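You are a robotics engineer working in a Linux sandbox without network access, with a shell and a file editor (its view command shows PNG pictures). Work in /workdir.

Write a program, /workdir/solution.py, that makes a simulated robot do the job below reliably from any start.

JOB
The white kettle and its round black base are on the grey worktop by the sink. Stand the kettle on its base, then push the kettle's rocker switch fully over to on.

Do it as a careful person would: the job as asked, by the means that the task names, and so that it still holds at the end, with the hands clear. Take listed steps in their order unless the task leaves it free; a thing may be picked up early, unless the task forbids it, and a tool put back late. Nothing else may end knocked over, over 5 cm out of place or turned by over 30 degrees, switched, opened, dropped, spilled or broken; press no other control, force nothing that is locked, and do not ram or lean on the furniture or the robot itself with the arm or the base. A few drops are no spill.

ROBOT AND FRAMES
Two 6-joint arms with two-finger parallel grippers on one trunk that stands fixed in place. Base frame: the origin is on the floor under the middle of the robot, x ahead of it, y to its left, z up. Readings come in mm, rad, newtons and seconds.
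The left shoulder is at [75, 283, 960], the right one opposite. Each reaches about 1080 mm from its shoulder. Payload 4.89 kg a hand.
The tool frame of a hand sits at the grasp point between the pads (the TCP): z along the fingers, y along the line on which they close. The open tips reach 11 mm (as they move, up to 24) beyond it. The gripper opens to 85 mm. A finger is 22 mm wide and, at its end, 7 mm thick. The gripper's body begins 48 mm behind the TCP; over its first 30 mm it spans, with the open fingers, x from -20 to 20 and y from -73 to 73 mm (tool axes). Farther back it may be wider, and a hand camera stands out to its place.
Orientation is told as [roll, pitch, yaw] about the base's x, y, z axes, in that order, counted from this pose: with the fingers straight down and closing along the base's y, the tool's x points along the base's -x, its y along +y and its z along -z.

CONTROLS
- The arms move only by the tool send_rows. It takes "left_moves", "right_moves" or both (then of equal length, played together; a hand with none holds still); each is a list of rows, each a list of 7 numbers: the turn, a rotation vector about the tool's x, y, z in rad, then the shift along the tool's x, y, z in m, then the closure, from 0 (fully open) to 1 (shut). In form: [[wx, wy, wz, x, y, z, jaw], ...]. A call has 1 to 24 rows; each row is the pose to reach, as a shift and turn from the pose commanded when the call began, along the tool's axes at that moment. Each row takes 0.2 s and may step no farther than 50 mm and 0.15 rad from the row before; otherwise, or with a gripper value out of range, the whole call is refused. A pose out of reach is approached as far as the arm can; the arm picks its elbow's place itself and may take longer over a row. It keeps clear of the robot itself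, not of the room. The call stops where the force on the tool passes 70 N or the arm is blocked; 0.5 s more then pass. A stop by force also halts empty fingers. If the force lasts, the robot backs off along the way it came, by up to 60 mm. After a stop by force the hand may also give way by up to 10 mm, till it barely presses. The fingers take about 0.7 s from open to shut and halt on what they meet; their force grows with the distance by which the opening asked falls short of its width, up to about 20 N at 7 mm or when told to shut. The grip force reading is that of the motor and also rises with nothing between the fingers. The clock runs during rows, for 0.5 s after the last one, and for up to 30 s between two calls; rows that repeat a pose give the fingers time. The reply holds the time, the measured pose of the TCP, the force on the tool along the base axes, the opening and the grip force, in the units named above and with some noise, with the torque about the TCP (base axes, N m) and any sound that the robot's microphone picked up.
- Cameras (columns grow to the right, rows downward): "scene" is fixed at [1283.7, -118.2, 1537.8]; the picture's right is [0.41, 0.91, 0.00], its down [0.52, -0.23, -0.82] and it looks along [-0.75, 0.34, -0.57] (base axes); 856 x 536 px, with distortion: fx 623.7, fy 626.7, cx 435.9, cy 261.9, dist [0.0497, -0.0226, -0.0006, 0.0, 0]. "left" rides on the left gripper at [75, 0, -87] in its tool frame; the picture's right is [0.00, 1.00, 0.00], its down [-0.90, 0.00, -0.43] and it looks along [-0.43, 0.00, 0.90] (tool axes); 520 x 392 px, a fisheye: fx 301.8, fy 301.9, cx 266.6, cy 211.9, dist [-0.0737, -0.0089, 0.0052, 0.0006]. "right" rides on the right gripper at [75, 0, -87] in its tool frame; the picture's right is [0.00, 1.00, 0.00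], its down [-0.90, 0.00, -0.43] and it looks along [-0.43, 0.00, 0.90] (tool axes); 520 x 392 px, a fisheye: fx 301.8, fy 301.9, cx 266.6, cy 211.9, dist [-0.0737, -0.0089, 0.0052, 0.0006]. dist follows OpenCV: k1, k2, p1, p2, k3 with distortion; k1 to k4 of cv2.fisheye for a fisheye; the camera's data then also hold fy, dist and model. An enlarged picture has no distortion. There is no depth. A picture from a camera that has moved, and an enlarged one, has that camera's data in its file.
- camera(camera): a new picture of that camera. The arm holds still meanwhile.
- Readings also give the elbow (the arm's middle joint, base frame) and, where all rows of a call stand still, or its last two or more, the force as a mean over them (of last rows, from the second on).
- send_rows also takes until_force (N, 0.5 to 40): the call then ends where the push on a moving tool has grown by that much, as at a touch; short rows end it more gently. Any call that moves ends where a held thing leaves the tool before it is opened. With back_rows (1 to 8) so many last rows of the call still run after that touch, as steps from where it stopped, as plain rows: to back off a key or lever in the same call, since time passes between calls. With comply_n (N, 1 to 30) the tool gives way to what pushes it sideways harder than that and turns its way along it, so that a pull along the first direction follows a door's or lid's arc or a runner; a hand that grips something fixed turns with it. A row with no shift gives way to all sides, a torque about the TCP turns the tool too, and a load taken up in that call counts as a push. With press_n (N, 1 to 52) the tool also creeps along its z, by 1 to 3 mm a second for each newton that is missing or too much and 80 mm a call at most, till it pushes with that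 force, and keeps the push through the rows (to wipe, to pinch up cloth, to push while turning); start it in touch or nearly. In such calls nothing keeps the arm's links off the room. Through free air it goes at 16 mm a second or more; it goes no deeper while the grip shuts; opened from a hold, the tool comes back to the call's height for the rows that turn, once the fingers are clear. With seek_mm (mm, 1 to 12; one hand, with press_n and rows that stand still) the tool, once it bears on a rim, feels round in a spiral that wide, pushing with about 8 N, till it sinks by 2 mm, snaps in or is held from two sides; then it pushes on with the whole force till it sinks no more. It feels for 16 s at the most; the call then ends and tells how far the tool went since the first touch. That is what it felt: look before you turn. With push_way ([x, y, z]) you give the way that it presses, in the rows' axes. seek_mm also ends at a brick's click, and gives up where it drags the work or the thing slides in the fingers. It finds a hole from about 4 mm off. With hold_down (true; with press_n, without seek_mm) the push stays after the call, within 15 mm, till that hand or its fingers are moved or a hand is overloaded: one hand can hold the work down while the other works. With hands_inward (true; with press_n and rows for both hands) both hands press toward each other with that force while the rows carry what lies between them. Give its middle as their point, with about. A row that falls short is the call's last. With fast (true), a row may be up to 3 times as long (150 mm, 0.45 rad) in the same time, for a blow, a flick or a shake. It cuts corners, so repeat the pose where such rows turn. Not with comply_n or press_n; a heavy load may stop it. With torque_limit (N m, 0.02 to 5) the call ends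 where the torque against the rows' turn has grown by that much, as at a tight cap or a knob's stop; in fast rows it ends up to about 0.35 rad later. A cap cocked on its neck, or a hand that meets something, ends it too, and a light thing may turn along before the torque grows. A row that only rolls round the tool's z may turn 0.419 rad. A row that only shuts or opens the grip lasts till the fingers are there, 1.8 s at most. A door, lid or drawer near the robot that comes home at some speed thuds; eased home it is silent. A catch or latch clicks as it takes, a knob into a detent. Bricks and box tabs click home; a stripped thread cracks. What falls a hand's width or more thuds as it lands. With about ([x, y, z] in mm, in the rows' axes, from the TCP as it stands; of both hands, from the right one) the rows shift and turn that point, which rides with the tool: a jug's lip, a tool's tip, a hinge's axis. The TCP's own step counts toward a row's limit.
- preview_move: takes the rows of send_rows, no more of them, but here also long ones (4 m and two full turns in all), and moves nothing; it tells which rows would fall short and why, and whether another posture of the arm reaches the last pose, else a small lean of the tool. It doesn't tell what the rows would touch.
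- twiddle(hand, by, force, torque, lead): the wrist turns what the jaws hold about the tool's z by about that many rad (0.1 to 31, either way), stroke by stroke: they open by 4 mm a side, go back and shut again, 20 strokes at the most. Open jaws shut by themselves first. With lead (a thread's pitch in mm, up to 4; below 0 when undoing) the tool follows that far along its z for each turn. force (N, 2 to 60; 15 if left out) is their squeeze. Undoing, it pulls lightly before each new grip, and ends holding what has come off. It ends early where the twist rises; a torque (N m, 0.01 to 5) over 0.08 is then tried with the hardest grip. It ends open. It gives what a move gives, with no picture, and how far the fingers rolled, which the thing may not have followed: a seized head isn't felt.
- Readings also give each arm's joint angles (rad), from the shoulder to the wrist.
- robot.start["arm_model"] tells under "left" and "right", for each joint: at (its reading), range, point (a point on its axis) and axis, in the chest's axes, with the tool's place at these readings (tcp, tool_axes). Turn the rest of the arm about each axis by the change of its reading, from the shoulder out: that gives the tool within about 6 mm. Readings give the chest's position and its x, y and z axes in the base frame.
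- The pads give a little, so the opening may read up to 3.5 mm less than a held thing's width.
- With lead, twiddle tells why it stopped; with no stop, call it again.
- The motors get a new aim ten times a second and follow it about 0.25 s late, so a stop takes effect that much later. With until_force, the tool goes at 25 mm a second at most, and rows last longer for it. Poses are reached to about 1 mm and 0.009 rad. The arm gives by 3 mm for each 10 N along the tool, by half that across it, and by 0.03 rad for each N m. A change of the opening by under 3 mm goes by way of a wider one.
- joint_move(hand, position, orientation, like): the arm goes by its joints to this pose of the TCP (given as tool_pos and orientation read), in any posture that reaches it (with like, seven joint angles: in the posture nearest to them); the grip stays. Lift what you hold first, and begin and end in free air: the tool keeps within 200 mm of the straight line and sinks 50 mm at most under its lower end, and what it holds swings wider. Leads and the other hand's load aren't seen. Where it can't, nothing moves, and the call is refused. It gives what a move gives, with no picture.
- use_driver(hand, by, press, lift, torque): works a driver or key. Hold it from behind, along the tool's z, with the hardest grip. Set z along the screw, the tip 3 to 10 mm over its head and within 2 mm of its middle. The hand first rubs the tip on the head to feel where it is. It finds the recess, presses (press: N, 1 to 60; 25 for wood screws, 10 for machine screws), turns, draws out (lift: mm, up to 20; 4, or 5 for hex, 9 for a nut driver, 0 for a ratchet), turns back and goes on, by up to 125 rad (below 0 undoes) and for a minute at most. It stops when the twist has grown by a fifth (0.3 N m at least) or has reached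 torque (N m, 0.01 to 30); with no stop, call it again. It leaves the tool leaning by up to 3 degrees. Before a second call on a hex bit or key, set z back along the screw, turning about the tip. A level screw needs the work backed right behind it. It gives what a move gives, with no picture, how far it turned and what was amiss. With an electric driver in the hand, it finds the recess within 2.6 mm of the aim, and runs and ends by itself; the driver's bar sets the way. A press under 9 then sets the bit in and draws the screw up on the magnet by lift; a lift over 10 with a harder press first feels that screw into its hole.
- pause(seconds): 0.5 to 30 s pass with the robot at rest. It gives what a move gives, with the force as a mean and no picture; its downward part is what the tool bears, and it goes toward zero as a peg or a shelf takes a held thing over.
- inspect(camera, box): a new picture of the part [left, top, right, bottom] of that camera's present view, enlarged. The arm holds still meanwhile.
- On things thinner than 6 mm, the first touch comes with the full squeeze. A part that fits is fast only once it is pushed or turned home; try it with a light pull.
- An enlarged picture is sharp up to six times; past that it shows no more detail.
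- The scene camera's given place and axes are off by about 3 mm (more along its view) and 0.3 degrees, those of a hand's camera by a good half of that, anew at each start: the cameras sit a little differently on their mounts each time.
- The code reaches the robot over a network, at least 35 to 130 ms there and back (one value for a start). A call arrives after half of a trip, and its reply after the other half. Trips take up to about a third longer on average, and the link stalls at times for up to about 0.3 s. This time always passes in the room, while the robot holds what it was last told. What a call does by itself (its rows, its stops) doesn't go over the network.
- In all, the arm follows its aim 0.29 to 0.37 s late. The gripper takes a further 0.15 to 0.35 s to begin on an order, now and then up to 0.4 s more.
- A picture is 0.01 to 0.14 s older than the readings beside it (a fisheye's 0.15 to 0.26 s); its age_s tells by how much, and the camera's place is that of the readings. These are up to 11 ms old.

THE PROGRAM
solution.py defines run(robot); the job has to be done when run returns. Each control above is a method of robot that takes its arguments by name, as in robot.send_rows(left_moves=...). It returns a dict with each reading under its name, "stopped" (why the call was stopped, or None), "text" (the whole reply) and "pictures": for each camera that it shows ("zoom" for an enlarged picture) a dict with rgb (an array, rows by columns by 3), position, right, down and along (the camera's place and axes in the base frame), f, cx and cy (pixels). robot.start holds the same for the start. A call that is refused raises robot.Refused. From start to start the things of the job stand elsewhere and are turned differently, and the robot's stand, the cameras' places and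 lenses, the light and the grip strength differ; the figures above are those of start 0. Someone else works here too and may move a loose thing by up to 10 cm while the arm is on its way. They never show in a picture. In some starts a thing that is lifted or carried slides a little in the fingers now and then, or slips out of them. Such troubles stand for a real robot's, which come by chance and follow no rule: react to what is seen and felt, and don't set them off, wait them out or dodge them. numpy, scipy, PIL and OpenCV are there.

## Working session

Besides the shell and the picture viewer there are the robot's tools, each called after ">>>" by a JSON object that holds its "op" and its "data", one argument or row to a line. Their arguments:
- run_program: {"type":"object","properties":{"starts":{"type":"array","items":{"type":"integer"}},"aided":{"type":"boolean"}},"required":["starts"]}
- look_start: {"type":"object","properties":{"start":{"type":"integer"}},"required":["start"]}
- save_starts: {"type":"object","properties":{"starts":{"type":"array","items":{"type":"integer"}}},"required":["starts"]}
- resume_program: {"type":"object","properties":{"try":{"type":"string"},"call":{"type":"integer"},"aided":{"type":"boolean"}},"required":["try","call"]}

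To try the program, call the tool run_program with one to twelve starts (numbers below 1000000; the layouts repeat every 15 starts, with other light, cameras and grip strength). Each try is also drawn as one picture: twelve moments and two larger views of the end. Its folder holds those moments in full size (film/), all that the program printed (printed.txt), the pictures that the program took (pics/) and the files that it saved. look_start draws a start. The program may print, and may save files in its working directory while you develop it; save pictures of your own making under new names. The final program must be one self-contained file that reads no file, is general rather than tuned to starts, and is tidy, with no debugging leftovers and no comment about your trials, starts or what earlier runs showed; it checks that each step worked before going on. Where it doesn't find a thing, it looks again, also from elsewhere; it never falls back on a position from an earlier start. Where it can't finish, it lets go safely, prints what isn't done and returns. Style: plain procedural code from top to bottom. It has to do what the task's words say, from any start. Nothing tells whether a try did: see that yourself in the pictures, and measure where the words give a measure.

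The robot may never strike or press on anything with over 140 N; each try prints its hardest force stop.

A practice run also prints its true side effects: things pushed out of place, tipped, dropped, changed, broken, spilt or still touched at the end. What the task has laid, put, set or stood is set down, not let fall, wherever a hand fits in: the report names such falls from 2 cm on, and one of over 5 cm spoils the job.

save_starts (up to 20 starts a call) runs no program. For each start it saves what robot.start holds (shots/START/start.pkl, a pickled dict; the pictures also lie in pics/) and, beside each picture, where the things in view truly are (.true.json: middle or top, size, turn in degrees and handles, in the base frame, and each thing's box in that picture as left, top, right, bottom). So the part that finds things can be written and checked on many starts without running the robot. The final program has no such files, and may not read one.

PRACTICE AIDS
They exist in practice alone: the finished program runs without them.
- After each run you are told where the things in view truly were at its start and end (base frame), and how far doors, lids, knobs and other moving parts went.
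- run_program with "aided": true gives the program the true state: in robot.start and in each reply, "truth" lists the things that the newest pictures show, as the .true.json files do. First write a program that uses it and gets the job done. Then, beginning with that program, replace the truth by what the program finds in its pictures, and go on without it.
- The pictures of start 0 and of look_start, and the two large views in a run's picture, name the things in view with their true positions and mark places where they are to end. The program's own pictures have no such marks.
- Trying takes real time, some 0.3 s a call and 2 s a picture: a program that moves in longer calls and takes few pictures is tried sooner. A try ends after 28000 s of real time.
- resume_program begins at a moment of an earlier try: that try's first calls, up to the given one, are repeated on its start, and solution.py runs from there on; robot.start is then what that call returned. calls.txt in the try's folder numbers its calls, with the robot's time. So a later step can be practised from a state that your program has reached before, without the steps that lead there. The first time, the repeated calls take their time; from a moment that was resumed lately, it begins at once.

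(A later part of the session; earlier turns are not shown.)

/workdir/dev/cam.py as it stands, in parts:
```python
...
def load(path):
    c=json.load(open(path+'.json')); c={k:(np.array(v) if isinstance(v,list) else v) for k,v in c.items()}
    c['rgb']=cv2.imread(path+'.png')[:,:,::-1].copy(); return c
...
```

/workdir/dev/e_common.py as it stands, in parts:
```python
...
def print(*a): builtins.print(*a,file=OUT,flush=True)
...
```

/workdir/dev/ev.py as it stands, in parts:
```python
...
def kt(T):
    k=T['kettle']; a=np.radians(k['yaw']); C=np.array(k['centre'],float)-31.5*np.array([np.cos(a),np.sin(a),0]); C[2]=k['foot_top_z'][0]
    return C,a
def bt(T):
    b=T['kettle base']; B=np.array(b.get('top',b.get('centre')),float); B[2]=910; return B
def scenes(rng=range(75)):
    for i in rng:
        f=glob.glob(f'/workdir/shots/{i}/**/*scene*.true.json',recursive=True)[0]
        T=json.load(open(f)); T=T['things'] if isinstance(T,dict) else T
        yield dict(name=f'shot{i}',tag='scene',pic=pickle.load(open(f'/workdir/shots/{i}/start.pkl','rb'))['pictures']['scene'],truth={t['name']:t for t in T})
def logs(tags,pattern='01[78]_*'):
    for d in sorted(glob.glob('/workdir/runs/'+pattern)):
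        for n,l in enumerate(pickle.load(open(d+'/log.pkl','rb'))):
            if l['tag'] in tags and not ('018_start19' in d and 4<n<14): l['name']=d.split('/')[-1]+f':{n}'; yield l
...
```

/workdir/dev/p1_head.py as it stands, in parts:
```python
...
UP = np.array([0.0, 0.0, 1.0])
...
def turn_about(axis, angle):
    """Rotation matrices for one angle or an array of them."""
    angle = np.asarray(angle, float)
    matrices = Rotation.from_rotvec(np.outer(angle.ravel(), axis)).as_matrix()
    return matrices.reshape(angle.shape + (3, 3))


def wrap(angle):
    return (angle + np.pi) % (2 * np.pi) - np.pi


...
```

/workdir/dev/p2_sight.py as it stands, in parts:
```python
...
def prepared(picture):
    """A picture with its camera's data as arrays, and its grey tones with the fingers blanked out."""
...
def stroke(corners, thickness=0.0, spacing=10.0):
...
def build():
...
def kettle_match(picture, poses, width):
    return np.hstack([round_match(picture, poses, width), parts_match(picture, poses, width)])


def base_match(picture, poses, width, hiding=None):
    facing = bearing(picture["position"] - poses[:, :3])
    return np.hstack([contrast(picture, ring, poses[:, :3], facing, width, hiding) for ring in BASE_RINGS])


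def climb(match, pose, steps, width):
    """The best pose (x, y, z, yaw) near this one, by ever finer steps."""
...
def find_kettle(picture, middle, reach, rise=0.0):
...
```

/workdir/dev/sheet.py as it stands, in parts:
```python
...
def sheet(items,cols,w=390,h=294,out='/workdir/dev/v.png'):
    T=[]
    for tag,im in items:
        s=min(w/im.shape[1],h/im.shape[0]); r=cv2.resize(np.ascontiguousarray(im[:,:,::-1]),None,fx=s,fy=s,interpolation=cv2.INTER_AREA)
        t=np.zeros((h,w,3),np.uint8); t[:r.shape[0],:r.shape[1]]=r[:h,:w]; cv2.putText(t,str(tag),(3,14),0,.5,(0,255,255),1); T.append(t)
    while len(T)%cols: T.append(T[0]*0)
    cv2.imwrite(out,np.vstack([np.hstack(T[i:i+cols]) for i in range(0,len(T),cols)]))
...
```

```bash
cd /workdir; cat dev/p3_arm.py; cat dev/p4_plan.py
```

```text
# ---------------------------------------------------------------- the arms

def make_arm(start, hand):
    """An arm's dimensions, taken from the robot's own model, and its latest reading."""
    model = start["arm_model"][hand]
    points = np.array(model["point"], float) + start["chest position"]
    tcp = np.array(model["tcp"], float) + start["chest position"]
    across = np.array(model["axis"][1], float)
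    fingers = np.array(model["tool_axes"][2], float)
    wrist = points[6] + fingers * ((points[5] - points[6]) @ fingers)

    def span(a, b):
        return np.linalg.norm(np.cross(b - a, across))

    arm = {"hand": hand, "reading": start, "foot": points[0], "side": -model["axis"][0][2],
           "upper": span(points[1], points[3]), "fore": span(points[3], points[4]),
           "link": span(points[4], wrist), "offset": (wrist - points[0]) @ across,
           "tool": np.linalg.norm(tcp - wrist), "range": np.array(model["range"], float)}
    arm["aim"] = tool_pose(arm)
    return arm


def joints_for(arm, position, rotation):
    """For tool poses: the joint angles, the reach to spare and points along the forearm.

    The elbow is up. For a hand that is near level the wrist is flipped, so the forearm stays over it.
    """
    fingers, top = rotation[..., 2], rotation[..., 0]
    flip = np.where(fingers[..., 2] < -0.75, 1.0, -1.0)
    wrist = position - arm["tool"] * fingers - arm["foot"]
    radius = np.maximum(np.hypot(wrist[..., 0], wrist[..., 1]), abs(arm["offset"]))
    swing = np.arctan2(wrist[..., 1], wrist[..., 0]) - np.arcsin(arm["offset"] / radius)
    ahead = np.stack([np.cos(swing), np.sin(swing), 0 * swing], -1)
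    across = np.cross(UP, ahead)
    link = flip[..., None] * unit(np.cross(fingers, across))
    forearm_end = wrist - arm["link"] * link
    out, high = (forearm_end * ahead).sum(-1), forearm_end[..., 2]
    upper, fore, stretch = arm["upper"], arm["fore"], np.hypot(out, high)
    elbow = np.arccos(np.clip((stretch ** 2 - upper ** 2 - fore ** 2) / (2 * upper * fore), -1, 1))
    shoulder = np.arctan2(out, high) - np.arctan2(fore * np.sin(elbow), upper + fore * np.cos(elbow))
    bend = shoulder + elbow - np.arctan2(-link[..., 2], (link * ahead).sum(-1))
    tilt = flip * np.arccos(np.clip(-arm["side"] * (fingers * across).sum(-1), -1, 1))
    roll = np.arctan2((np.cross(link, top) * fingers).sum(-1), -(link * top).sum(-1))
    joints = np.stack([-arm["side"] * swing, shoulder, 0 * swing, elbow, bend, tilt,
                       arm["side"] * roll], -1)
    inner = arm["foot"] + forearm_end
    outer = inner - arm["offset"] * across
    back = np.sin(shoulder + elbow)[..., None] * ahead + np.cos(shoulder + elbow)[..., None] * UP
    points = [inner, (inner + outer) / 2, outer, outer - 90 * back, outer - 180 * back]
    return joints, upper + fore - stretch, np.stack(points, -2)


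def felt(arm, name):
    return np.array(arm["reading"][arm["hand"] + "_" + name], float)


def tool_pose(arm):
    rotation = Rotation.from_euler("xyz", felt(arm, "orientation")).as_matrix() @ TOOL_DOWN
    return felt(arm, "tool_pos"), rotation


def follow(robot, arm, positions, rotations, jaw, step=30.0, turn=0.1, **options):
    """Move through the poses in rows of at most that step. Tells whether the tool got to the last.

    Rows count from the pose last commanded, from which a loaded hand sags, so that pose is kept.
    """
    path = [arm["aim"]]
    for position, rotation in zip(positions, rotations):
        last_position, last_rotation = path[-1]
        spin = Rotation.from_matrix(last_rotation.T @ rotation).as_rotvec()
        shift = position - last_position
        count = int(max(np.linalg.norm(shift) / step, np.linalg.norm(spin) / turn)) + 1
        for part in np.arange(1, count + 1) / count:
            path.append((last_position + part * shift,
                         last_rotation @ Rotation.from_rotvec(part * spin).as_matrix()))
    for first in range(1, len(path), 24):
        origin, axes = arm["aim"]
        batch = path[first:first + 24]
        rows = [[*Rotation.from_matrix(axes.T @ rotation).as_rotvec().tolist(),
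                 *(axes.T @ (position - origin) / 1000).tolist(), jaw] for position, rotation in batch]
        arm["reading"] = robot.send_rows(**{arm["hand"] + "_moves": rows}, **options)
        arm["aim"], reached = batch[-1], felt(arm, "tool_pos")
        if arm["reading"]["stopped"] or np.linalg.norm(reached - batch[-1][0]) > 12:
            arm["aim"] = reached, min(batch, key=lambda pose: np.linalg.norm(pose[0] - reached))[1]
            return False
    return True


def shift_by(robot, arm, shift, jaw, **options):
    position, rotation = arm["aim"]
    return follow(robot, arm, [position + shift], [rotation], jaw, **options)


def set_jaw(robot, arm, jaw):
    arm["reading"] = robot.send_rows(**{arm["hand"] + "_moves": [[0, 0, 0, 0, 0, 0, jaw]]})


def weight_held(robot, arm):
    arm["reading"] = robot.pause(seconds=0.6)
    return -felt(arm, "ft_force")[2]


def overhead(arm, position, rotation):
    """A place at travel height above this one, drawn toward the arm as far as its reach needs."""
    above = np.array([position[0], position[1], max(position[2], WORKTOP_HEIGHT + TRAVEL_HEIGHT)])
    inward = unit((arm["foot"] - above) * FLAT)
    for _ in range(40):
        if joints_for(arm, above, rotation)[1] > 15:
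            break
        above = above + 10 * inward
    return above


def rise(robot, arm):
    position, rotation = arm["aim"]
    if position[2] < WORKTOP_HEIGHT + TRAVEL_HEIGHT - 10:
        follow(robot, arm, [overhead(arm, position, rotation)], [rotation], OPEN)


def travel(robot, arm, position, rotation):
    """Bring the empty hand to a pose by way of travel height. Tells whether it got there."""
    rise(robot, arm)
    above = overhead(arm, position, rotation)
    try:
        arm["reading"] = robot.joint_move(
            hand=arm["hand"], position=above.tolist(),
            orientation=Rotation.from_matrix(rotation @ TOOL_DOWN).as_euler("xyz").tolist(),
            like=joints_for(arm, above, rotation)[0].tolist())
    except robot.Refused:
        return False
    if arm["reading"]["stopped"]:
        arm["aim"] = tool_pose(arm)
        return False
    arm["aim"] = above, rotation
    return follow(robot, arm, [position], [rotation], OPEN)


def park(robot, arm):
    """Draw a hand back beside its own shoulder, out of the way and out of the pictures."""
    place = np.array([arm["foot"][0] + 260, arm["foot"][1], WORKTOP_HEIGHT + TRAVEL_HEIGHT + 40])
    if np.linalg.norm(felt(arm, "tool_pos") - place) > 20:
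        travel(robot, arm, place, TOOL_DOWN)


# ---------------------------------------------------------------- planning

HAND_BALLS = np.array([[0, 0, 0, 25], [0, 45, -50, 30], [0, -45, -50, 30], [0, 0, -90, 45],
                       [75, 0, -87, 30], [0, 0, -160, 45], [0, 0, -242, 65]], float)
KETTLE_BALLS = np.array([[0, 0, 80, 80], [124, 0, 90, 14], [56, -97, 30, 16]], float)
FOREARM_RADIUS = 65.0
TURNS = np.radians(np.arange(-230, 231, 10))


def clearance(centres, radii, obstacles):
    """The least gap, along paths, between moving balls and upright cylinders."""
    gap = np.full(centres.shape[:-3], 1000.0)
    for place, radius, height in obstacles:
        beside = apart(centres, place) - radius
        above = centres[..., 2] - place[2] - height
        gap = np.minimum(gap, (np.maximum(beside, above) - radii).min((-1, -2)))
    return gap


def riding(balls, positions, rotations):
    """Centres and radii of balls that ride along with poses."""
    return positions[..., None, :] + balls[:, :3] @ np.swapaxes(rotations, -1, -2), balls[:, 3]


def crowding(room):
    return 0.3 * np.minimum(room - 80, 0) + 3 * np.minimum(room - 30, 0)


def merit(arm, positions, rotations, obstacles):
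    """How good paths of the tool are, by reach, wrist and room; -inf where the arm cannot follow."""
    joints, spare, forearm = joints_for(arm, positions, rotations)
    within = (joints >= arm["range"][:, 0] * 0.99) & (joints <= arm["range"][:, 1] * 0.99)
    bent = np.abs(np.sin(joints[..., 5]))
    possible = (within.all(-1) & (bent > 0.25) & (spare > 4)).all(-1)
    possible &= (np.abs(np.diff(joints, axis=-2)) < 2.0).all((-1, -2))
    room = np.minimum(clearance(*riding(HAND_BALLS, positions, rotations), obstacles),
                      clearance(forearm, FOREARM_RADIUS, obstacles))
    score = 0.5 * np.minimum(spare.min(-1) - 40, 0) + 20 * (bent.min(-1) - 1) + crowding(room)
    return np.where(possible, score, -np.inf)


def hold_path():
    """Tool poses in the kettle's frame, from a side view of the handle to the jaws locked on it."""
    positions = HOLD_POINT - np.outer([140, 45, 0, 0], [0, 1, 0])
    return positions, np.array([aimed(90, 0, LOOSE_CANT)] * 3 + [aimed(90, 0, TIGHT_CANT)])


def pinch_path(down, aside):
    """Tool poses in the kettle's frame, from a view of the handle's top to the pads beside it."""
    axes = aimed(180 + aside, down, 180)
    return PINCH_POINT - np.outer([90, 45, 0], axes[:, 2]), np.array([axes] * 3)


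def switch_path(down, aside):
    """Tool poses in the kettle's frame, from a view of the switch to the shut tips on its pad."""
    axes = aimed(180 + aside, down)
    touch = SWITCH_PAD - 23 * axes[:, 2] + 11 * axes[:, 0]
    positions = np.array([touch + 12 * UP - 90 * axes[:, 2], touch + 12 * UP, touch])
    return placed(np.zeros(3), SWITCH_ANGLE, positions, np.array([axes] * 3))


def carry_path(kettle, seat, turn, bulge, part):
    """Places of the foot and yaws of the lifted kettle, at these parts of its way to the seat."""
    way = (seat - kettle["foot"]) * FLAT
    feet = (kettle["foot"] + np.outer(part, way)
            + np.outer(bulge * np.sin(np.pi * part), unit(np.cross(UP, way))))
    feet[:, 2] = seat[2] - SEAT_HEIGHT + CARRY_HEIGHT
    return feet, kettle["yaw"] + np.multiply.outer(turn, part)


def best_of(plans):
    return max([{"merit": -np.inf}] + plans, key=lambda plan: plan["merit"])


def press_merits(arm, foot, yaws, obstacles):
    """The ways to the switch, and their merits for each yaw of the kettle."""
    shapes = [(down, aside) for down in (35, 45, 60, 75) for aside in (0, -20, -40, 20)]
    paths = [switch_path(*shape) for shape in shapes]
    costs = np.array([0.4 * (down - 35) + 0.3 * abs(aside) for down, aside in shapes])
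    merits = [merit(arm, *placed(foot, yaws[:, None], *path), obstacles) for path in paths]
    return paths, merits - costs[:, None]


def plan_press(arms, kettle, obstacles):
    plans = []
    for arm in arms:
        paths, merits = press_merits(arm, kettle["foot"], np.array([kettle["yaw"]]), obstacles)
        plans.append({"merit": merits.max(), "arm": arm, "path": paths[merits.argmax()]})
    return best_of(plans)


def plan_carry(arms, kettle, base, obstacles):
    """The best arm, turn and way for taking the kettle to its base with the switch in reach."""
    seat, ends, path, plans = base + SEAT_HEIGHT * UP, kettle["yaw"] + TURNS, hold_path(), []
    for arm in arms:
        pick = merit(arm, *placed(kettle["foot"], kettle["yaw"], *path), obstacles)
        if np.isinf(pick):
            continue
        leave = merit(arm, *placed(seat, ends[:, None], *path), obstacles)
        press = press_merits(arm, seat, ends, obstacles)[1].max(0)
        for bulge in (0, 60, -60, 120, -120):
            feet, yaws = carry_path(kettle, seat, TURNS, bulge, np.linspace(0, 1, 11))
            room = clearance(*riding(KETTLE_BALLS, feet, turn_about(UP, yaws)), obstacles)
            merits = (pick + merit(arm, *placed(feet, yaws, path[0][-1], path[1][-1]), obstacles)
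                      + leave + press + crowding(room) - 0.2 * abs(bulge) - 4 * np.abs(TURNS))
            plans.append({"merit": merits.max(), "arm": arm, "turn": TURNS[merits.argmax()],
                          "bulge": bulge})
    return best_of(plans)


def plan_swivel(arms, kettle, base, obstacles):
    """The best turn of the kettle on the spot, judged together with the carry that is to follow."""
    foot, ends, plans = kettle["foot"], kettle["yaw"] + TURNS, []
    yaws = kettle["yaw"] + np.outer(TURNS, np.linspace(0, 1, 21))
    balls = riding(KETTLE_BALLS[1:], foot, turn_about(UP, yaws))
    room = np.minimum(clearance(*balls, obstacles),
                      clearance(*balls, [(base, BASE_RADIUS, BASE_HEIGHT)]) + 25)
    after = np.array([plan_carry(arms, {"foot": foot, "yaw": yaw}, base, obstacles)["merit"]
                      for yaw in ends])
    after += 3 * np.minimum(room - 30, 0) - 3 * np.abs(TURNS)
    after[np.abs(TURNS) < 0.2] = -np.inf
    for arm in arms:
        for down in (80, 65, 95, 110):
            for aside in (0, 10, -10):
                path = pinch_path(down, aside)
                merits = np.min([merit(arm, *placed(foot, 0 * ends[:, None] + kettle["yaw"], *path), obstacles),
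                                 merit(arm, *placed(foot, yaws, path[0][-1], path[1][-1]), obstacles),
                                 merit(arm, *placed(foot, ends[:, None], *path), obstacles)], 0)
                merits += after - 0.3 * abs(down - 80) - abs(aside) - 20
                plans.append({"merit": merits.max(), "arm": arm, "turn": TURNS[merits.argmax()],
                              "path": path})
    return best_of(plans)
```

```bash
cd /workdir; cat dev/e_common.py; cat dev/e_full.py; cat dev/ev.py; cat dev/sheet.py; cat dev/t2.py
```

```text
import builtins, pickle
OUT=open('notes.txt','w')
def print(*a): builtins.print(*a,file=OUT,flush=True)
LOG = []
THINGS = {}
def snap(robot, cam, tag, arm=None):
    r = robot.camera(camera=cam)
    T = {t['name']: t for t in (r['truth']['things'] if isinstance(r['truth'], dict) else r['truth'])}
    THINGS.update(T)
    LOG.append(dict(tag=tag, pic=r['pictures'][cam], truth=dict(THINGS), seen=list(T), reading=arm and {k: v for k, v in arm['reading'].items() if k not in ('pictures', 'truth', 'text')}, hand=arm and arm['hand']))
    k = THINGS['kettle']; a = np.radians(k['yaw'])
    C = np.array(k['centre'], float) - 31.5*np.array([np.cos(a), np.sin(a), 0]); C[2] = k['foot_top_z'][0]
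    b = THINGS['kettle base']; B = np.array(b.get('top', b.get('centre')), float); B[2] = 910
    print(f"  {tag}: kettle {C.round()} {k['yaw']} tilt {k['tilt']} base {B[:2]} seen {'kettle' in T}")
    return dict(foot=C, yaw=a), B
def say(tag, arm):
    print(tag, felt(arm,'tool_pos'), 'F', felt(arm,'ft_force'), 'T', felt(arm,'wrist_torque'), 'gap', felt(arm,'finger_gap'), felt(arm,'finger_force'), arm['reading']['stopped'])
def mug_axes(side, cant, down=0, aside=0):
    z = np.array([0, side, 0.]); c = np.radians(cant)
    x = np.array([np.sin(c), 0, np.cos(c)])
    R = np.column_stack([x, np.cross(z, x), z])
    return turn_about(UP, np.radians(aside)) @ turn_about([1,0,0], -side*np.radians(down)) @ R
def run(robot):
    try: job(robot)
    finally: pickle.dump(LOG, open('log.pkl', 'wb'))
def zoom(robot, cam, pic, place, size, tag, arm=None):
    c = {k: (np.array(v, float) if isinstance(v, (list, tuple)) else v) for k, v in pic.items()}
    d = place - c['position']; z = d @ c['along']
    u, v = c['cx'] + c['f']*(d @ c['right'])/z, c['cy'] + c['f']*(d @ c['down'])/z
    H, W = c['rgb'].shape[:2]; r = c['f']*size/z
    box = [max(0, u-r), max(0, v-r), min(W, u+r), min(H, v+r)]
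    try: rr = robot.inspect(camera=cam, box=[int(b) for b in box])
    except robot.Refused as e: print('zoom refused', e); return
    LOG.append(dict(tag=tag, pic=rr['pictures']['zoom'], truth=dict(THINGS), reading=arm and {k: v for k, v in arm['reading'].items() if k not in ('pictures', 'truth', 'text')}, hand=arm and arm['hand']))
def view_from(robot, arm, target, back, tag):
    heading = bearing(target - arm['foot'])
    position = target - back*np.array([np.cos(heading), np.sin(heading), 0]) + TRAVEL_HEIGHT*UP
    ok = travel(robot, arm, position, aimed(np.degrees(heading), 40))
    if not ok: print('view travel failed', arm['reading']['stopped'])
    return snap(robot, arm['hand'], tag, arm)
def torque_mean(robot, arm, n=4):
    T = []
    for _ in range(n):
        arm['reading'] = robot.pause(seconds=0.5); T.append([*felt(arm, 'wrist_torque'), *felt(arm, 'ft_force')])
    return np.mean(T, 0)
def obstacles():
    return [(np.array([*THINGS[n]['centre'][:2], 910.]), r, h) for n, r, h in (('dish soap bottle', 45, 205), ('spray bottle', 60, 280)) if n in THINGS]
def job(robot):
    arms = [make_arm(robot.start, h) for h in ('left', 'right')]
    kettle, base = snap(robot, 'scene', 'start'); sp = LOG[-1]['pic']
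    zoom(robot, 'scene', sp, kettle['foot']+100*UP, 200, 'zoomk'); zoom(robot, 'scene', sp, base, 160, 'zoomb')
    arm = min(arms, key=lambda a: apart(a['foot'], kettle['foot'])); h = arm['hand']
    for other in arms:
        if other is not arm: park(robot, other)
    view_from(robot, arm, kettle['foot'], 280, 'far')
    for attempt in range(4):
        kettle, base = view_from(robot, arm, base, 200, 'near')
        obs = obstacles()
        carry, swivel = plan_carry(arms, kettle, base, obs), plan_swivel(arms, kettle, base, obs)
        print('plans', carry['merit'], swivel['merit'], np.degrees(swivel.get('turn', 0)))
        if swivel['merit'] > carry['merit']:
            P, R = placed(kettle['foot'], kettle['yaw'], *swivel['path'])
            if not travel(robot, arm, P[0], R[0]): print('travel failed')
            k2, base = snap(robot, h, 'toplook', arm)
            if apart(k2['foot'], kettle['foot']) > 10: print('MOVED'); continue
            if not follow(robot, arm, P[1:], R[1:], OPEN, step=10, until_force=6): print('pinch approach stopped')
            set_jaw(robot, arm, SHUT); say('pinch', arm)
            yaws = kettle['yaw'] + swivel['turn']*np.linspace(0, 1, 25)[1:]
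            P, R = placed(kettle['foot'], yaws, swivel['path'][0][-1], swivel['path'][1][-1])
            follow(robot, arm, P, R, SHUT, step=12, turn=0.09); say('swivelled', arm)
            set_jaw(robot, arm, OPEN)
            P, R = placed(kettle['foot'], yaws[-1], *swivel['path'])
            follow(robot, arm, P[-2::-1], R[-2::-1], OPEN)
            snap(robot, h, 'topafter', arm)
            continue
        P, R = placed(kettle['foot'], kettle['yaw'], *hold_path())
        if not travel(robot, arm, P[0], R[0]): print('travel failed')
        k2, base = snap(robot, h, 'look', arm)
        if apart(k2['foot'], kettle['foot']) > 10: print('MOVED'); continue
        follow(robot, arm, P[1:2], R[1:2], OPEN)
        tare = torque_mean(robot, arm, 2)
        snap(robot, h, 'close', arm)
        if not follow(robot, arm, P[2:3], R[2:3], OPEN, step=8, until_force=6): print('insert stopped')
        follow(robot, arm, P[3:], R[3:], OPEN, turn=0.04); say('canted', arm); z0 = felt(arm, 'tool_pos')[2]
        s = np.linspace(0, 1, 24); part = s**3*(10 - 15*s + 6*s*s)
        seat = base + SEAT_HEIGHT*UP
        feet, yaws = carry_path(kettle, seat, carry['turn'], carry['bulge'], part)
        P, R = placed(feet, yaws, hold_path()[0][-1], hold_path()[1][-1])
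        follow(robot, arm, P[:1], R[:1], OPEN, step=4); T = torque_mean(robot, arm); say('lifted', arm)
        snap(robot, h, 'lifted', arm); k3, b3 = snap(robot, 'scene', 'liftedscene', arm)
        if apart(b3, base) > 8: print('BASE MOVED')
        ok = follow(robot, arm, P[1:], R[1:], OPEN, step=45, turn=0.14, until_force=8); say('carried', arm)
        T = torque_mean(robot, arm, 6); r = np.array([T[1], -T[0], 0]); print('   W', T[5], 'lever', np.linalg.norm(r)/-T[5]*1000)
        axis = felt(arm, 'tool_pos') + 124*unit(r); print('   axis by torque', axis.round(1), np.degrees(bearing(-r)).round(1))
        k3, b3 = snap(robot, h, 'over', arm); snap(robot, 'scene', 'overscene', arm); zoom(robot, 'scene', LOG[-1]['pic'], base+80*UP, 200, 'overzoom', arm)
        if apart(b3, base) > 8: print('BASE MOVED')
        shift_by(robot, arm, (b3-axis)*FLAT, OPEN, step=1.5)
        shift_by(robot, arm, -(CARRY_HEIGHT-SEAT_HEIGHT+8)*UP, OPEN, step=1.2, until_force=10); say('set', arm); print('   height', felt(arm, 'tool_pos')[2]-z0)
        snap(robot, h, 'set', arm)
        p, rot = arm['aim']
        loose = rot @ turn_about(UP, np.radians(LOOSE_CANT-TIGHT_CANT))
        follow(robot, arm, [p-2*UP], [loose], OPEN, turn=0.03); say('loose', arm)
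        follow(robot, arm, [p-2*UP-140*rot[:, 2]*FLAT], [loose], OPEN, step=15); say('out', arm)
        kettle, base = snap(robot, h, 'after', arm); snap(robot, 'scene', 'afterscene', arm); zoom(robot, 'scene', LOG[-1]['pic'], base+80*UP, 200, 'afterzoom', arm)
        if apart(kettle['foot'], base) < 7: break
    press = plan_press([arm], kettle, obstacles())
    P, R = placed(kettle['foot'], kettle['yaw'], *press['path'])
    follow(robot, arm, P[:1], R[:1], OPEN)
    snap(robot, h, 'switch', arm)
    follow(robot, arm, P[1:2], R[1:2], SHUT); set_jaw(robot, arm, SHUT)
    shift_by(robot, arm, -32*UP, SHUT, step=1.5, until_force=7)
    print('press', (felt(arm, 'tool_pos')-P[-1]).round(1), felt(arm, 'ft_force'), 'click' in arm['reading']['text'])
    follow(robot, arm, P[1::-1], R[1::-1], SHUT); set_jaw(robot, arm, OPEN)
    snap(robot, h, 'lamp', arm)
    rise(robot, arm)
import pickle,json,glob,time,sys,numpy as np
for f in ('p1_head','p2_sight'): exec(open(f'/workdir/dev/{f}.py').read())
def kt(T):
    k=T['kettle']; a=np.radians(k['yaw']); C=np.array(k['centre'],float)-31.5*np.array([np.cos(a),np.sin(a),0]); C[2]=k['foot_top_z'][0]
    return C,a
def bt(T):
    b=T['kettle base']; B=np.array(b.get('top',b.get('centre')),float); B[2]=910; return B
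def scenes(rng=range(75)):
    for i in rng:
        f=glob.glob(f'/workdir/shots/{i}/**/*scene*.true.json',recursive=True)[0]
        T=json.load(open(f)); T=T['things'] if isinstance(T,dict) else T
        yield dict(name=f'shot{i}',tag='scene',pic=pickle.load(open(f'/workdir/shots/{i}/start.pkl','rb'))['pictures']['scene'],truth={t['name']:t for t in T})
def logs(tags,pattern='01[78]_*'):
    for d in sorted(glob.glob('/workdir/runs/'+pattern)):
        for n,l in enumerate(pickle.load(open(d+'/log.pkl','rb'))):
            if l['tag'] in tags and not ('018_start19' in d and 4<n<14): l['name']=d.split('/')[-1]+f':{n}'; yield l
def overlay(pic,C,a,B=None,s=2):
    im=cv2.resize(np.ascontiguousarray(pic['rgb']),None,fx=s,fy=s,interpolation=cv2.INTER_CUBIC); im=(255*(im/255.)**.7).astype(np.uint8)
    def draw(line,place,yaw,col,hid=None):
        t=turn_about(UP,yaw).T; P=place+line[:,:3]@t; o=unit(np.cross(line[:,3:6]@t,pic['position']-P)); e=P+line[:,6:]*o
        if hid is not None: e=e[~behind_kettle(pic,e,hid)]
        for v,u in project(pic,e).T: cv2.circle(im,(int((u+.5)*s),int((v+.5)*s)),1,col,-1)
    f=bearing(pic['position']-C)
    for r in KETTLE_RINGS: draw(r,C,f,(255,0,0))
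    draw(KETTLE_PARTS[0],C,a,(0,255,0),C)
    if B is not None:
        for r in BASE_RINGS: draw(r,B,bearing(pic['position']-B),(0,200,255),C)
    return im
import sys,pickle,numpy as np,cv2
def sheet(items,cols,w=390,h=294,out='/workdir/dev/v.png'):
    T=[]
    for tag,im in items:
        s=min(w/im.shape[1],h/im.shape[0]); r=cv2.resize(np.ascontiguousarray(im[:,:,::-1]),None,fx=s,fy=s,interpolation=cv2.INTER_AREA)
        t=np.zeros((h,w,3),np.uint8); t[:r.shape[0],:r.shape[1]]=r[:h,:w]; cv2.putText(t,str(tag),(3,14),0,.5,(0,255,255),1); T.append(t)
    while len(T)%cols: T.append(T[0]*0)
    cv2.imwrite(out,np.vstack([np.hstack(T[i:i+cols]) for i in range(0,len(T),cols)]))
if __name__=='__main__':
    L=pickle.load(open(sys.argv[1]+'/log.pkl','rb'))
    sheet([(l['tag'],l['pic']['rgb']) for l in L if l['tag'] not in sys.argv[2:]],4)
import pickle,json,glob,time,numpy as np
for f in ('p1_head','p3_arm','p4_plan'): exec(open(f'/workdir/dev/{f}.py').read())
def layout(i):
    f=glob.glob(f'/workdir/shots/{i}/**/*scene*.true.json',recursive=True)[0]
    T=json.load(open(f)); T=T['things'] if isinstance(T,dict) else T
    T={t['name']:t for t in T}
    k=T['kettle']; y=np.radians(k['yaw']); C=np.array([*(np.array(k['centre'][:2])-31.5*np.array([np.cos(y),np.sin(y)])),910.])
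    b=T['kettle base']; B=np.array([*b.get('top',b.get('centre'))[:2],910.])
    soap=T['dish soap bottle']['centre'][:2] if 'dish soap bottle' in T else ([655,604] if i==4 else None)
    obs=[(np.array([*soap,910.]),45,205),(np.array([soap[0]+254,soap[1],910.]),60,280)] if soap else []
    st=pickle.load(open(f'/workdir/shots/{i}/start.pkl','rb'))
    return [make_arm(st,h) for h in ('left','right')],dict(foot=C,yaw=y),B,obs
if __name__=='__main__':
  for i in range(15):
    arms,k,B,obs=layout(i); t=time.time()
    c=plan_carry(arms,k,B,obs); s=plan_swivel(arms,k,B,obs)
    d=lambda p: (round(p['merit']),p['arm']['hand'],round(np.degrees(p['turn'])),p.get('bulge')) if np.isfinite(p['merit']) else None
    k2=dict(foot=k['foot'],yaw=k['yaw']+s.get('turn',0)); c2=plan_carry(arms,k2,B,obs)
    print(i,round(np.degrees(k['yaw'])),'carry',d(c),'swivel',d(s),np.degrees(np.arcsin(-s['path'][1][0][2,2])).round(),'->',round(np.degrees(wrap(k2['yaw']))),d(c2),'end',round(np.degrees(wrap(k2['yaw']+c2['turn']))),round(time.time()-t,1))
```

```bash
cd /workdir; cat > dev/t3.py <<'EOF'
exec(open('/workdir/dev/ev.py').read())
from sheet import sheet
L=list(logs(['start','far','near','toplook','look','after','switch','lamp','zoomk','zoomb','afterzoom','liftedscene'],'018_start2[35]'))
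print([l['tag'] for l in L])
sheet([(l['tag'],l['pic']['rgb']) for l in L[:16]],4,w=440,h=330)
EOF
cd dev; python3 t3.py; cat /workdir/shots/3/*/*scene*.true.json 2>/dev/null | head -c 2500 || ls -R /workdir/shots/3
```

```text
['start', 'zoomk', 'zoomb', 'far', 'near', 'toplook', 'near', 'look', 'liftedscene', 'after', 'afterzoom', 'switch', 'lamp', 'start', 'zoomk', 'zoomb', 'far', 'near', 'toplook', 'near', 'look', 'liftedscene', 'after', 'afterzoom', 'switch', 'lamp']
{"time_s": 0.0, "things": [{"name": "kettle", "centre": [629.0, 315.0, 1008.0], "size": [219.0, 156.0, 196.0], "yaw": 136.0, "tilt": 0, "foot_top_z": [910.0, 1106.0], "handles": [[561.0, 380.0, 1023.0]], "box": [358, 240, 514, 438]}, {"name": "kettle base", "top": [917.0, 264.0, 927.0], "size": [20.0, 20.0], "yaw": 139.0}, {"name": "kettle switch", "centre": [678.0, 401.0, 932.0], "handles": [[679.0, 406.0, 936.0]], "moves": "turns", "axis": [-0.97, 0.24, 0.0], "pivot": [669.0, 364.0, 932.0], "now": -0.0, "shut_open": [0.0, 14.0], "box": [385, 424, 412, 462]}, {"name": "kettle lid", "centre": [648.0, 295.0, 1109.0], "handles": [[661.0, 285.0, 1132.0]], "moves": "turns", "axis": [-0.69, -0.72, 0.0], "pivot": [607.0, 336.0, 1109.0], "now": -0.0, "shut_open": [0.0, 82.0], "box": [366, 236, 472, 307]}, {"name": "dish soap pump", "centre": [655.0, 533.0, 1101.0], "moves": "slides", "axis": [0.0, 0.0, -1.0], "now": -0.0, "shut_open": [0.0, 12.0], "box": [402, 441, 457, 478]}, {"name": "dish soap bottle", "centre": [663.0, 536.0, 996.0], "size": [58.0, 58.0, 171.0], "yaw": -20.0, "tilt": 0, "foot_top_z": [910.0, 1081.0], "box": [381, 465, 444, 539]}]}
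```

View /workdir/dev/v.png

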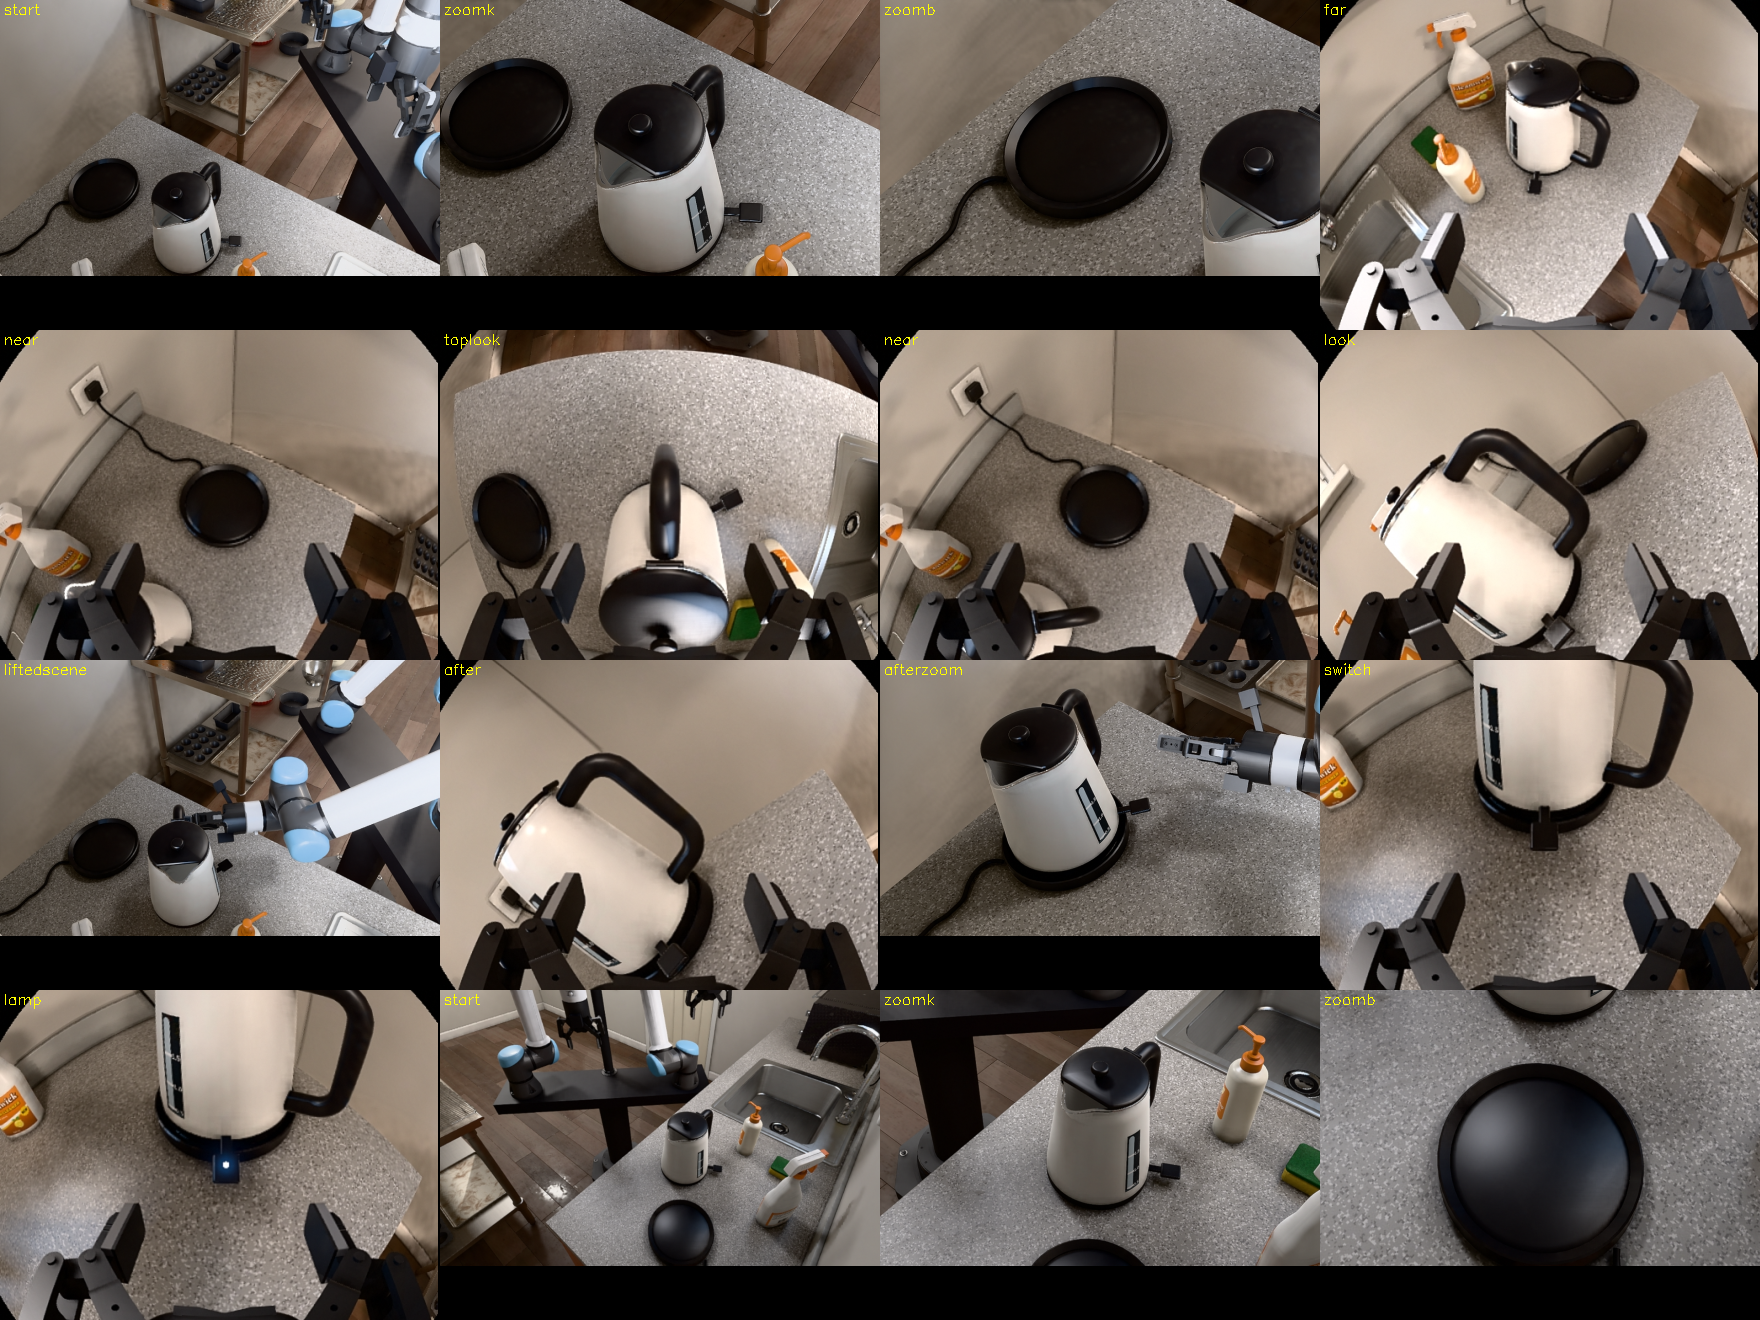

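```bash
cd /workdir/dev; cat > t4.py <<'EOF'
exec(open('/workdir/dev/ev.py').read())
import warnings; warnings.simplefilter('ignore')
for tags in (['start'],['zoomk'],['far'],['toplook'],['look'],['after'],['switch'],['near']):
    R=[];B=[]
    for l in logs(tags):
        p=prepared(l['pic']); C,a=kt(l['truth']); pose=np.array([[*C,a]])
        R.append(kettle_match(p,pose,3.)[0]); B.append(base_match(p,np.array([[*bt(l['truth']),0]]),3.,C)[0])
    R=np.array(R); B=np.array(B)
    n=[len(r) for r in KETTLE_RINGS]+[12,12]+[len(stroke(HANDLE))]*2+[len(stroke(PADDLE,0,6.)),7,7]
    idx=np.cumsum([0]+n)
    print(tags,len(R),R.shape[1],idx[-1],[round(float(np.nanmean(R[:,i:j])),2) for i,j in zip(idx,idx[1:])], np.nanmean(B[:,:len(BASE_RINGS[0])]).round(2), np.nanmean(B[:,len(BASE_RINGS[0]):]).round(2))
EOF
python3 t4.py
```

```text
['start'] 15 151 151 [0.14, 0.06, 0.23, 0.23, 0.21, 0.22, 0.39, 0.45, 0.36, 0.09, 0.07] 0.46 0.39
['zoomk'] 15 151 151 [0.14, 0.1, 0.23, 0.2, 0.25, 0.21, 0.4, 0.46, 0.37, 0.01, 0.13] 0.39 0.44
['far'] 15 151 151 [0.4, 0.03, 0.38, 0.09, 0.32, 0.47, 0.51, 0.46, 0.49, 0.14, 0.21] 0.61 0.53
['toplook'] 15 151 151 [0.4, -0.27, 0.36, 0.12, 0.38, 0.47, 0.61, 0.62, 0.56, nan, nan] 0.61 0.53
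['look'] 15 151 151 [0.29, 0.61, 0.44, -0.21, 0.14, 0.24, 0.78, 0.81, 0.33, -0.5, -0.07] 0.58 0.44
['after'] 15 151 151 [0.4, 0.22, 0.45, -0.08, 0.12, 0.38, 0.82, 0.78, -0.37, -0.45, -0.17] 0.79 -0.29
['switch'] 15 151 151 [0.83, -0.2, nan, nan, 0.33, 0.69, 0.9, 0.79, 0.32, -0.61, 0.18] 0.67 -0.36
['near'] 31 151 151 [0.37, -0.3, 0.31, 0.11, 0.16, 0.36, 0.39, 0.46, 0.54, 0.1, 0.19] 0.64 0.25
```

```bash
cd /workdir/dev; cat > t5.py <<'EOF'
exec(open('/workdir/dev/ev.py').read())
import warnings; warnings.simplefilter('ignore')
D=[]
for l in logs(['zoomk','far','toplook','look','near','topafter']):
    p=prepared(l['pic']); C,a=kt(l['truth']); D.append(dict(p=p,pose=np.array([*C,a]),true=np.array([*C,a]),tag=l['tag']))
D=[d for d in D if np.isfinite(kettle_match(d['p'],d['pose'][None],3.)).mean()>.5]
print(len(D))
def total(f,w): return np.mean([np.nansum(f(d['p'],d['pose'][None],w))/1 for d in D])
def tune(keys,f,w,steps):
    for k in keys:
        v0=M[k]; best=None
        for s in steps:
            M[k]=v0+s; build(); n=f(D[0]['p'],D[0]['pose'][None],w).size; t=total(f,w)/n
            if best is None or t>best[0]+1e-5: best=(t,M[k])
        M[k]=best[1]; build()
    return best[0]
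best=[]
for ga in range(-114,-96,2):
    for gw in (3,4,5,6,7,8):
        M['ga'],M['gw']=ga,gw; build(); best.append((total(parts_match,2.),ga,gw))
_,M['ga'],M['gw']=max(best); build(); print(max(best))
for it in range(3):
    w=[3,2,1.5][it]; st=[0,-1,1,-2,2,-4,4] if it<2 else [0,-.5,.5,-1,1,-2,2]
    for rep in range(2):
        a=tune(['w0','w1','w2','fr','fz','br','lr','lz','lfr','lfz'],round_match,w,st)
        b=tune(['ht','h0z','h1z','h2z','h3x','h4x','h5x','h6z','h7z','pw','p1','pz','pt','ga','gw'],parts_match,w,st)
    print(it,a,b,{k:round(v,1) for k,v in M.items()},flush=True)
    E=[]
    for d in D:
        d['pose']=climb(partial(kettle_match,d['p']),d['true'],[1,1,0,.01],w); E.append(d['pose']-d['true'])
    E=np.array(E); print(np.abs(E).mean(0),np.abs(E).max(0))
pickle.dump(M,open('M.pkl','wb'))
EOF
time python3 t5.py
```

```text
87
(np.float32(23.201641), -98, 5)
0 0.32192105 0.42634213 {'w0': 71.0, 'w1': -10.4, 'w2': 0.0, 'fr': 77.0, 'fz': 15.0, 'br': 82.0, 'lr': 59.0, 'lz': 193.0, 'lfr': 60.0, 'lfz': 195.0, 'ht': 10.3, 'h0z': 176.5, 'h1x': 96.0, 'h1z': 181.0, 'h2x': 113.0, 'h2z': 176.0, 'h3x': 122.0, 'h3z': 158.0, 'h4x': 126.5, 'h4z': 70.0, 'h5x': 121.0, 'h5z': 54.0, 'h6x': 110.0, 'h6z': 45.0, 'h7z': 39.0, 'p0': 98.0, 'p1': 123.0, 'pw': 9.0, 'pz': 20.0, 'pt': 4.0, 'ga': -97, 'gw': 7, 'g0': 35.0, 'g1': 130.0, 'Br': 90.0, 'Bz': 0.0, 'Bfr': 88.0, 'Bfz': 22.0}
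[2.00718391 2.03735632 0.         0.01064655] [ 8.125 10.     0.     0.06 ]
1 0.35800317 0.47305337 {'w0': 71.0, 'w1': -10.4, 'w2': -1.0, 'fr': 78.0, 'fz': 15.0, 'br': 80.0, 'lr': 59.0, 'lz': 195.0, 'lfr': 61.0, 'lfz': 195.0, 'ht': 10.3, 'h0z': 176.5, 'h1x': 96.0, 'h1z': 180.0, 'h2x': 113.0, 'h2z': 175.0, 'h3x': 122.0, 'h3z': 158.0, 'h4x': 126.5, 'h4z': 70.0, 'h5x': 123.0, 'h5z': 54.0, 'h6x': 110.0, 'h6z': 44.0, 'h7z': 38.0, 'p0': 98.0, 'p1': 122.0, 'pw': 8.0, 'pz': 20.0, 'pt': 4.0, 'ga': -97, 'gw': 4, 'g0': 35.0, 'g1': 130.0, 'Br': 90.0, 'Bz': 0.0, 'Bfr': 88.0, 'Bfz': 22.0}
[2.01293103 1.96695402 0.         0.00889368] [8.125   9.875   0.      0.04875]
2 0.33464795 0.45402926 {'w0': 70.5, 'w1': -10.4, 'w2': -0.5, 'fr': 78.5, 'fz': 15.0, 'br': 79.5, 'lr': 59.0, 'lz': 195.5, 'lfr': 61.5, 'lfz': 195.0, 'ht': 10.8, 'h0z': 177.5, 'h1x': 96.0, 'h1z': 180.5, 'h2x': 113.0, 'h2z': 174.5, 'h3x': 122.0, 'h3z': 158.0, 'h4x': 126.5, 'h4z': 70.0, 'h5x': 123.0, 'h5z': 54.0, 'h6x': 110.0, 'h6z': 44.0, 'h7z': 38.0, 'p0': 98.0, 'p1': 122.0, 'pw': 8.5, 'pz': 20.5, 'pt': 4.0, 'ga': -97, 'gw': 4.5, 'g0': 35.0, 'g1': 130.0, 'Br': 90.0, 'Bz': 0.0, 'Bfr': 88.0, 'Bfz': 22.0}
[2.04022989 1.98275862 0.         0.00748563] [ 7.875 10.375  0.     0.03 ]
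real	0m58.136s
user	0m58.083s
sys	0m0.240s
```

```bash
cd /workdir/dev; cat > t6.py <<'EOF'
exec(open('/workdir/dev/ev.py').read())
import warnings; warnings.simplefilter('ignore')
M.update(pickle.load(open('M.pkl','rb'))); build()
np.set_printoptions(precision=2,suppress=True,linewidth=200)
rng=np.random.default_rng(0)
for tag in sys.argv[1:]:
    rows=[]; t=time.time()
    for l in (scenes(range(45)) if tag=='scene' else logs([tag])):
        p=prepared(l['pic']); C,a=kt(l['truth'])
        if tag=='scene': k=find_kettle(p,np.array([800,0,910.]),750)
        else: k=find_kettle(p,C+[*rng.uniform(-90,90,2),0],130)
        e=(k['foot']-C)@turn_about(UP,a); 
        rows.append([*e[:2],np.degrees(wrap(k['yaw']-a)),k['round'],k['parts']])
        if np.hypot(*e[:2])>12 or abs(rows[-1][2])>6: print('   ',l['name'],np.array(rows[-1]),k['fits'])
    R=np.array(rows); g=(np.hypot(R[:,0],R[:,1])<12)&(abs(R[:,2])<6)
    print(tag,g.sum(),len(g),'mean',R[g].mean(0),'sd',R[g].std(0),'min',R[g].min(0),'t',round((time.time()-t)/len(R),2))
EOF
time python3 t6.py scene zoomk far toplook look close topafter after switch
```

```text
scene 45 45 mean [ 0.09  0.73 -0.17  0.51  0.58] sd [4.97 4.41 1.11 0.08 0.18] min [-10.73  -6.77  -4.72   0.3    0.23] t 0.86
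zoomk 15 15 mean [ 0.42  0.75 -0.21  0.54  0.58] sd [5.51 4.09 1.89 0.07 0.17] min [-10.91  -6.47  -4.79   0.37   0.29] t 0.27
    018_start20:3 [ -0.89   1.95 -15.42   0.52   0.2 ] [39, 25, 21, 15]
far 14 15 mean [ 0.56 -0.34 -0.13  0.49  0.59] sd [1.3  2.11 0.42 0.09 0.13] min [-1.67 -3.2  -0.71  0.34  0.33] t 0.21
    018_start19:17 [ 87.16 -28.19  58.71   0.26   0.29] [39, 36, 35, 29]
toplook 14 15 mean [ 0.16  0.26 -0.1   0.43  0.73] sd [1.95 1.72 0.33 0.11 0.09] min [-3.62 -3.14 -0.57  0.24  0.52] t 0.22
    018_start20:8 [ 3.28 14.37 -6.35  0.3   0.6 ] [67, 47, 40, 24]
look 14 15 mean [-0.99  1.85  0.49  0.41  0.79] sd [1.98 2.13 0.74 0.05 0.07] min [-3.85 -2.23 -0.58  0.28  0.68] t 0.25
    017_start7:9 [  8.84  44.27 -22.07   0.39   0.84] [60, 59, 44, 28]
    018_start17:9 [  8.66  42.91 -21.57   0.43   0.78] [61, 55, 44, 31]
    018_start25:9 [ 12.71  44.93 -23.35   0.32   0.64] [51, 51, 37, 34]
    018_start27:9 [-1.85 -8.6   6.35  0.34  0.81] [55, 38, 27, 23]
    018_start28:9 [ 11.55  42.98 -22.36   0.4    0.8 ] [60, 56, 34, 29]
close 10 15 mean [-1.01  3.4  -0.5   0.36  0.86] sd [1.91 3.72 1.41 0.03 0.04] min [-3.69 -2.02 -3.29  0.32  0.76] t 0.24
    017_start7:6 [ 93.05 -33.26  56.08   0.31   0.35] [45, 37, 34, 26]
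topafter 14 15 mean [-0.51 -0.34  0.11  0.33  0.72] sd [1.88 1.65 0.26 0.08 0.12] min [-3.27 -3.22 -0.36  0.21  0.39] t 0.23
after 15 15 mean [-1.06  1.09  1.39  0.38  0.71] sd [1.66 2.36 0.75 0.03 0.05] min [-3.65 -2.92  0.2   0.31  0.61] t 0.24
switch 15 15 mean [-0.72 -0.06  0.78  0.54  0.83] sd [1.43 1.4  0.34 0.05 0.04] min [-3.37 -1.88  0.21  0.47  0.75] t 0.2
real	1m7.145s
user	1m6.367s
sys	0m0.558s
```

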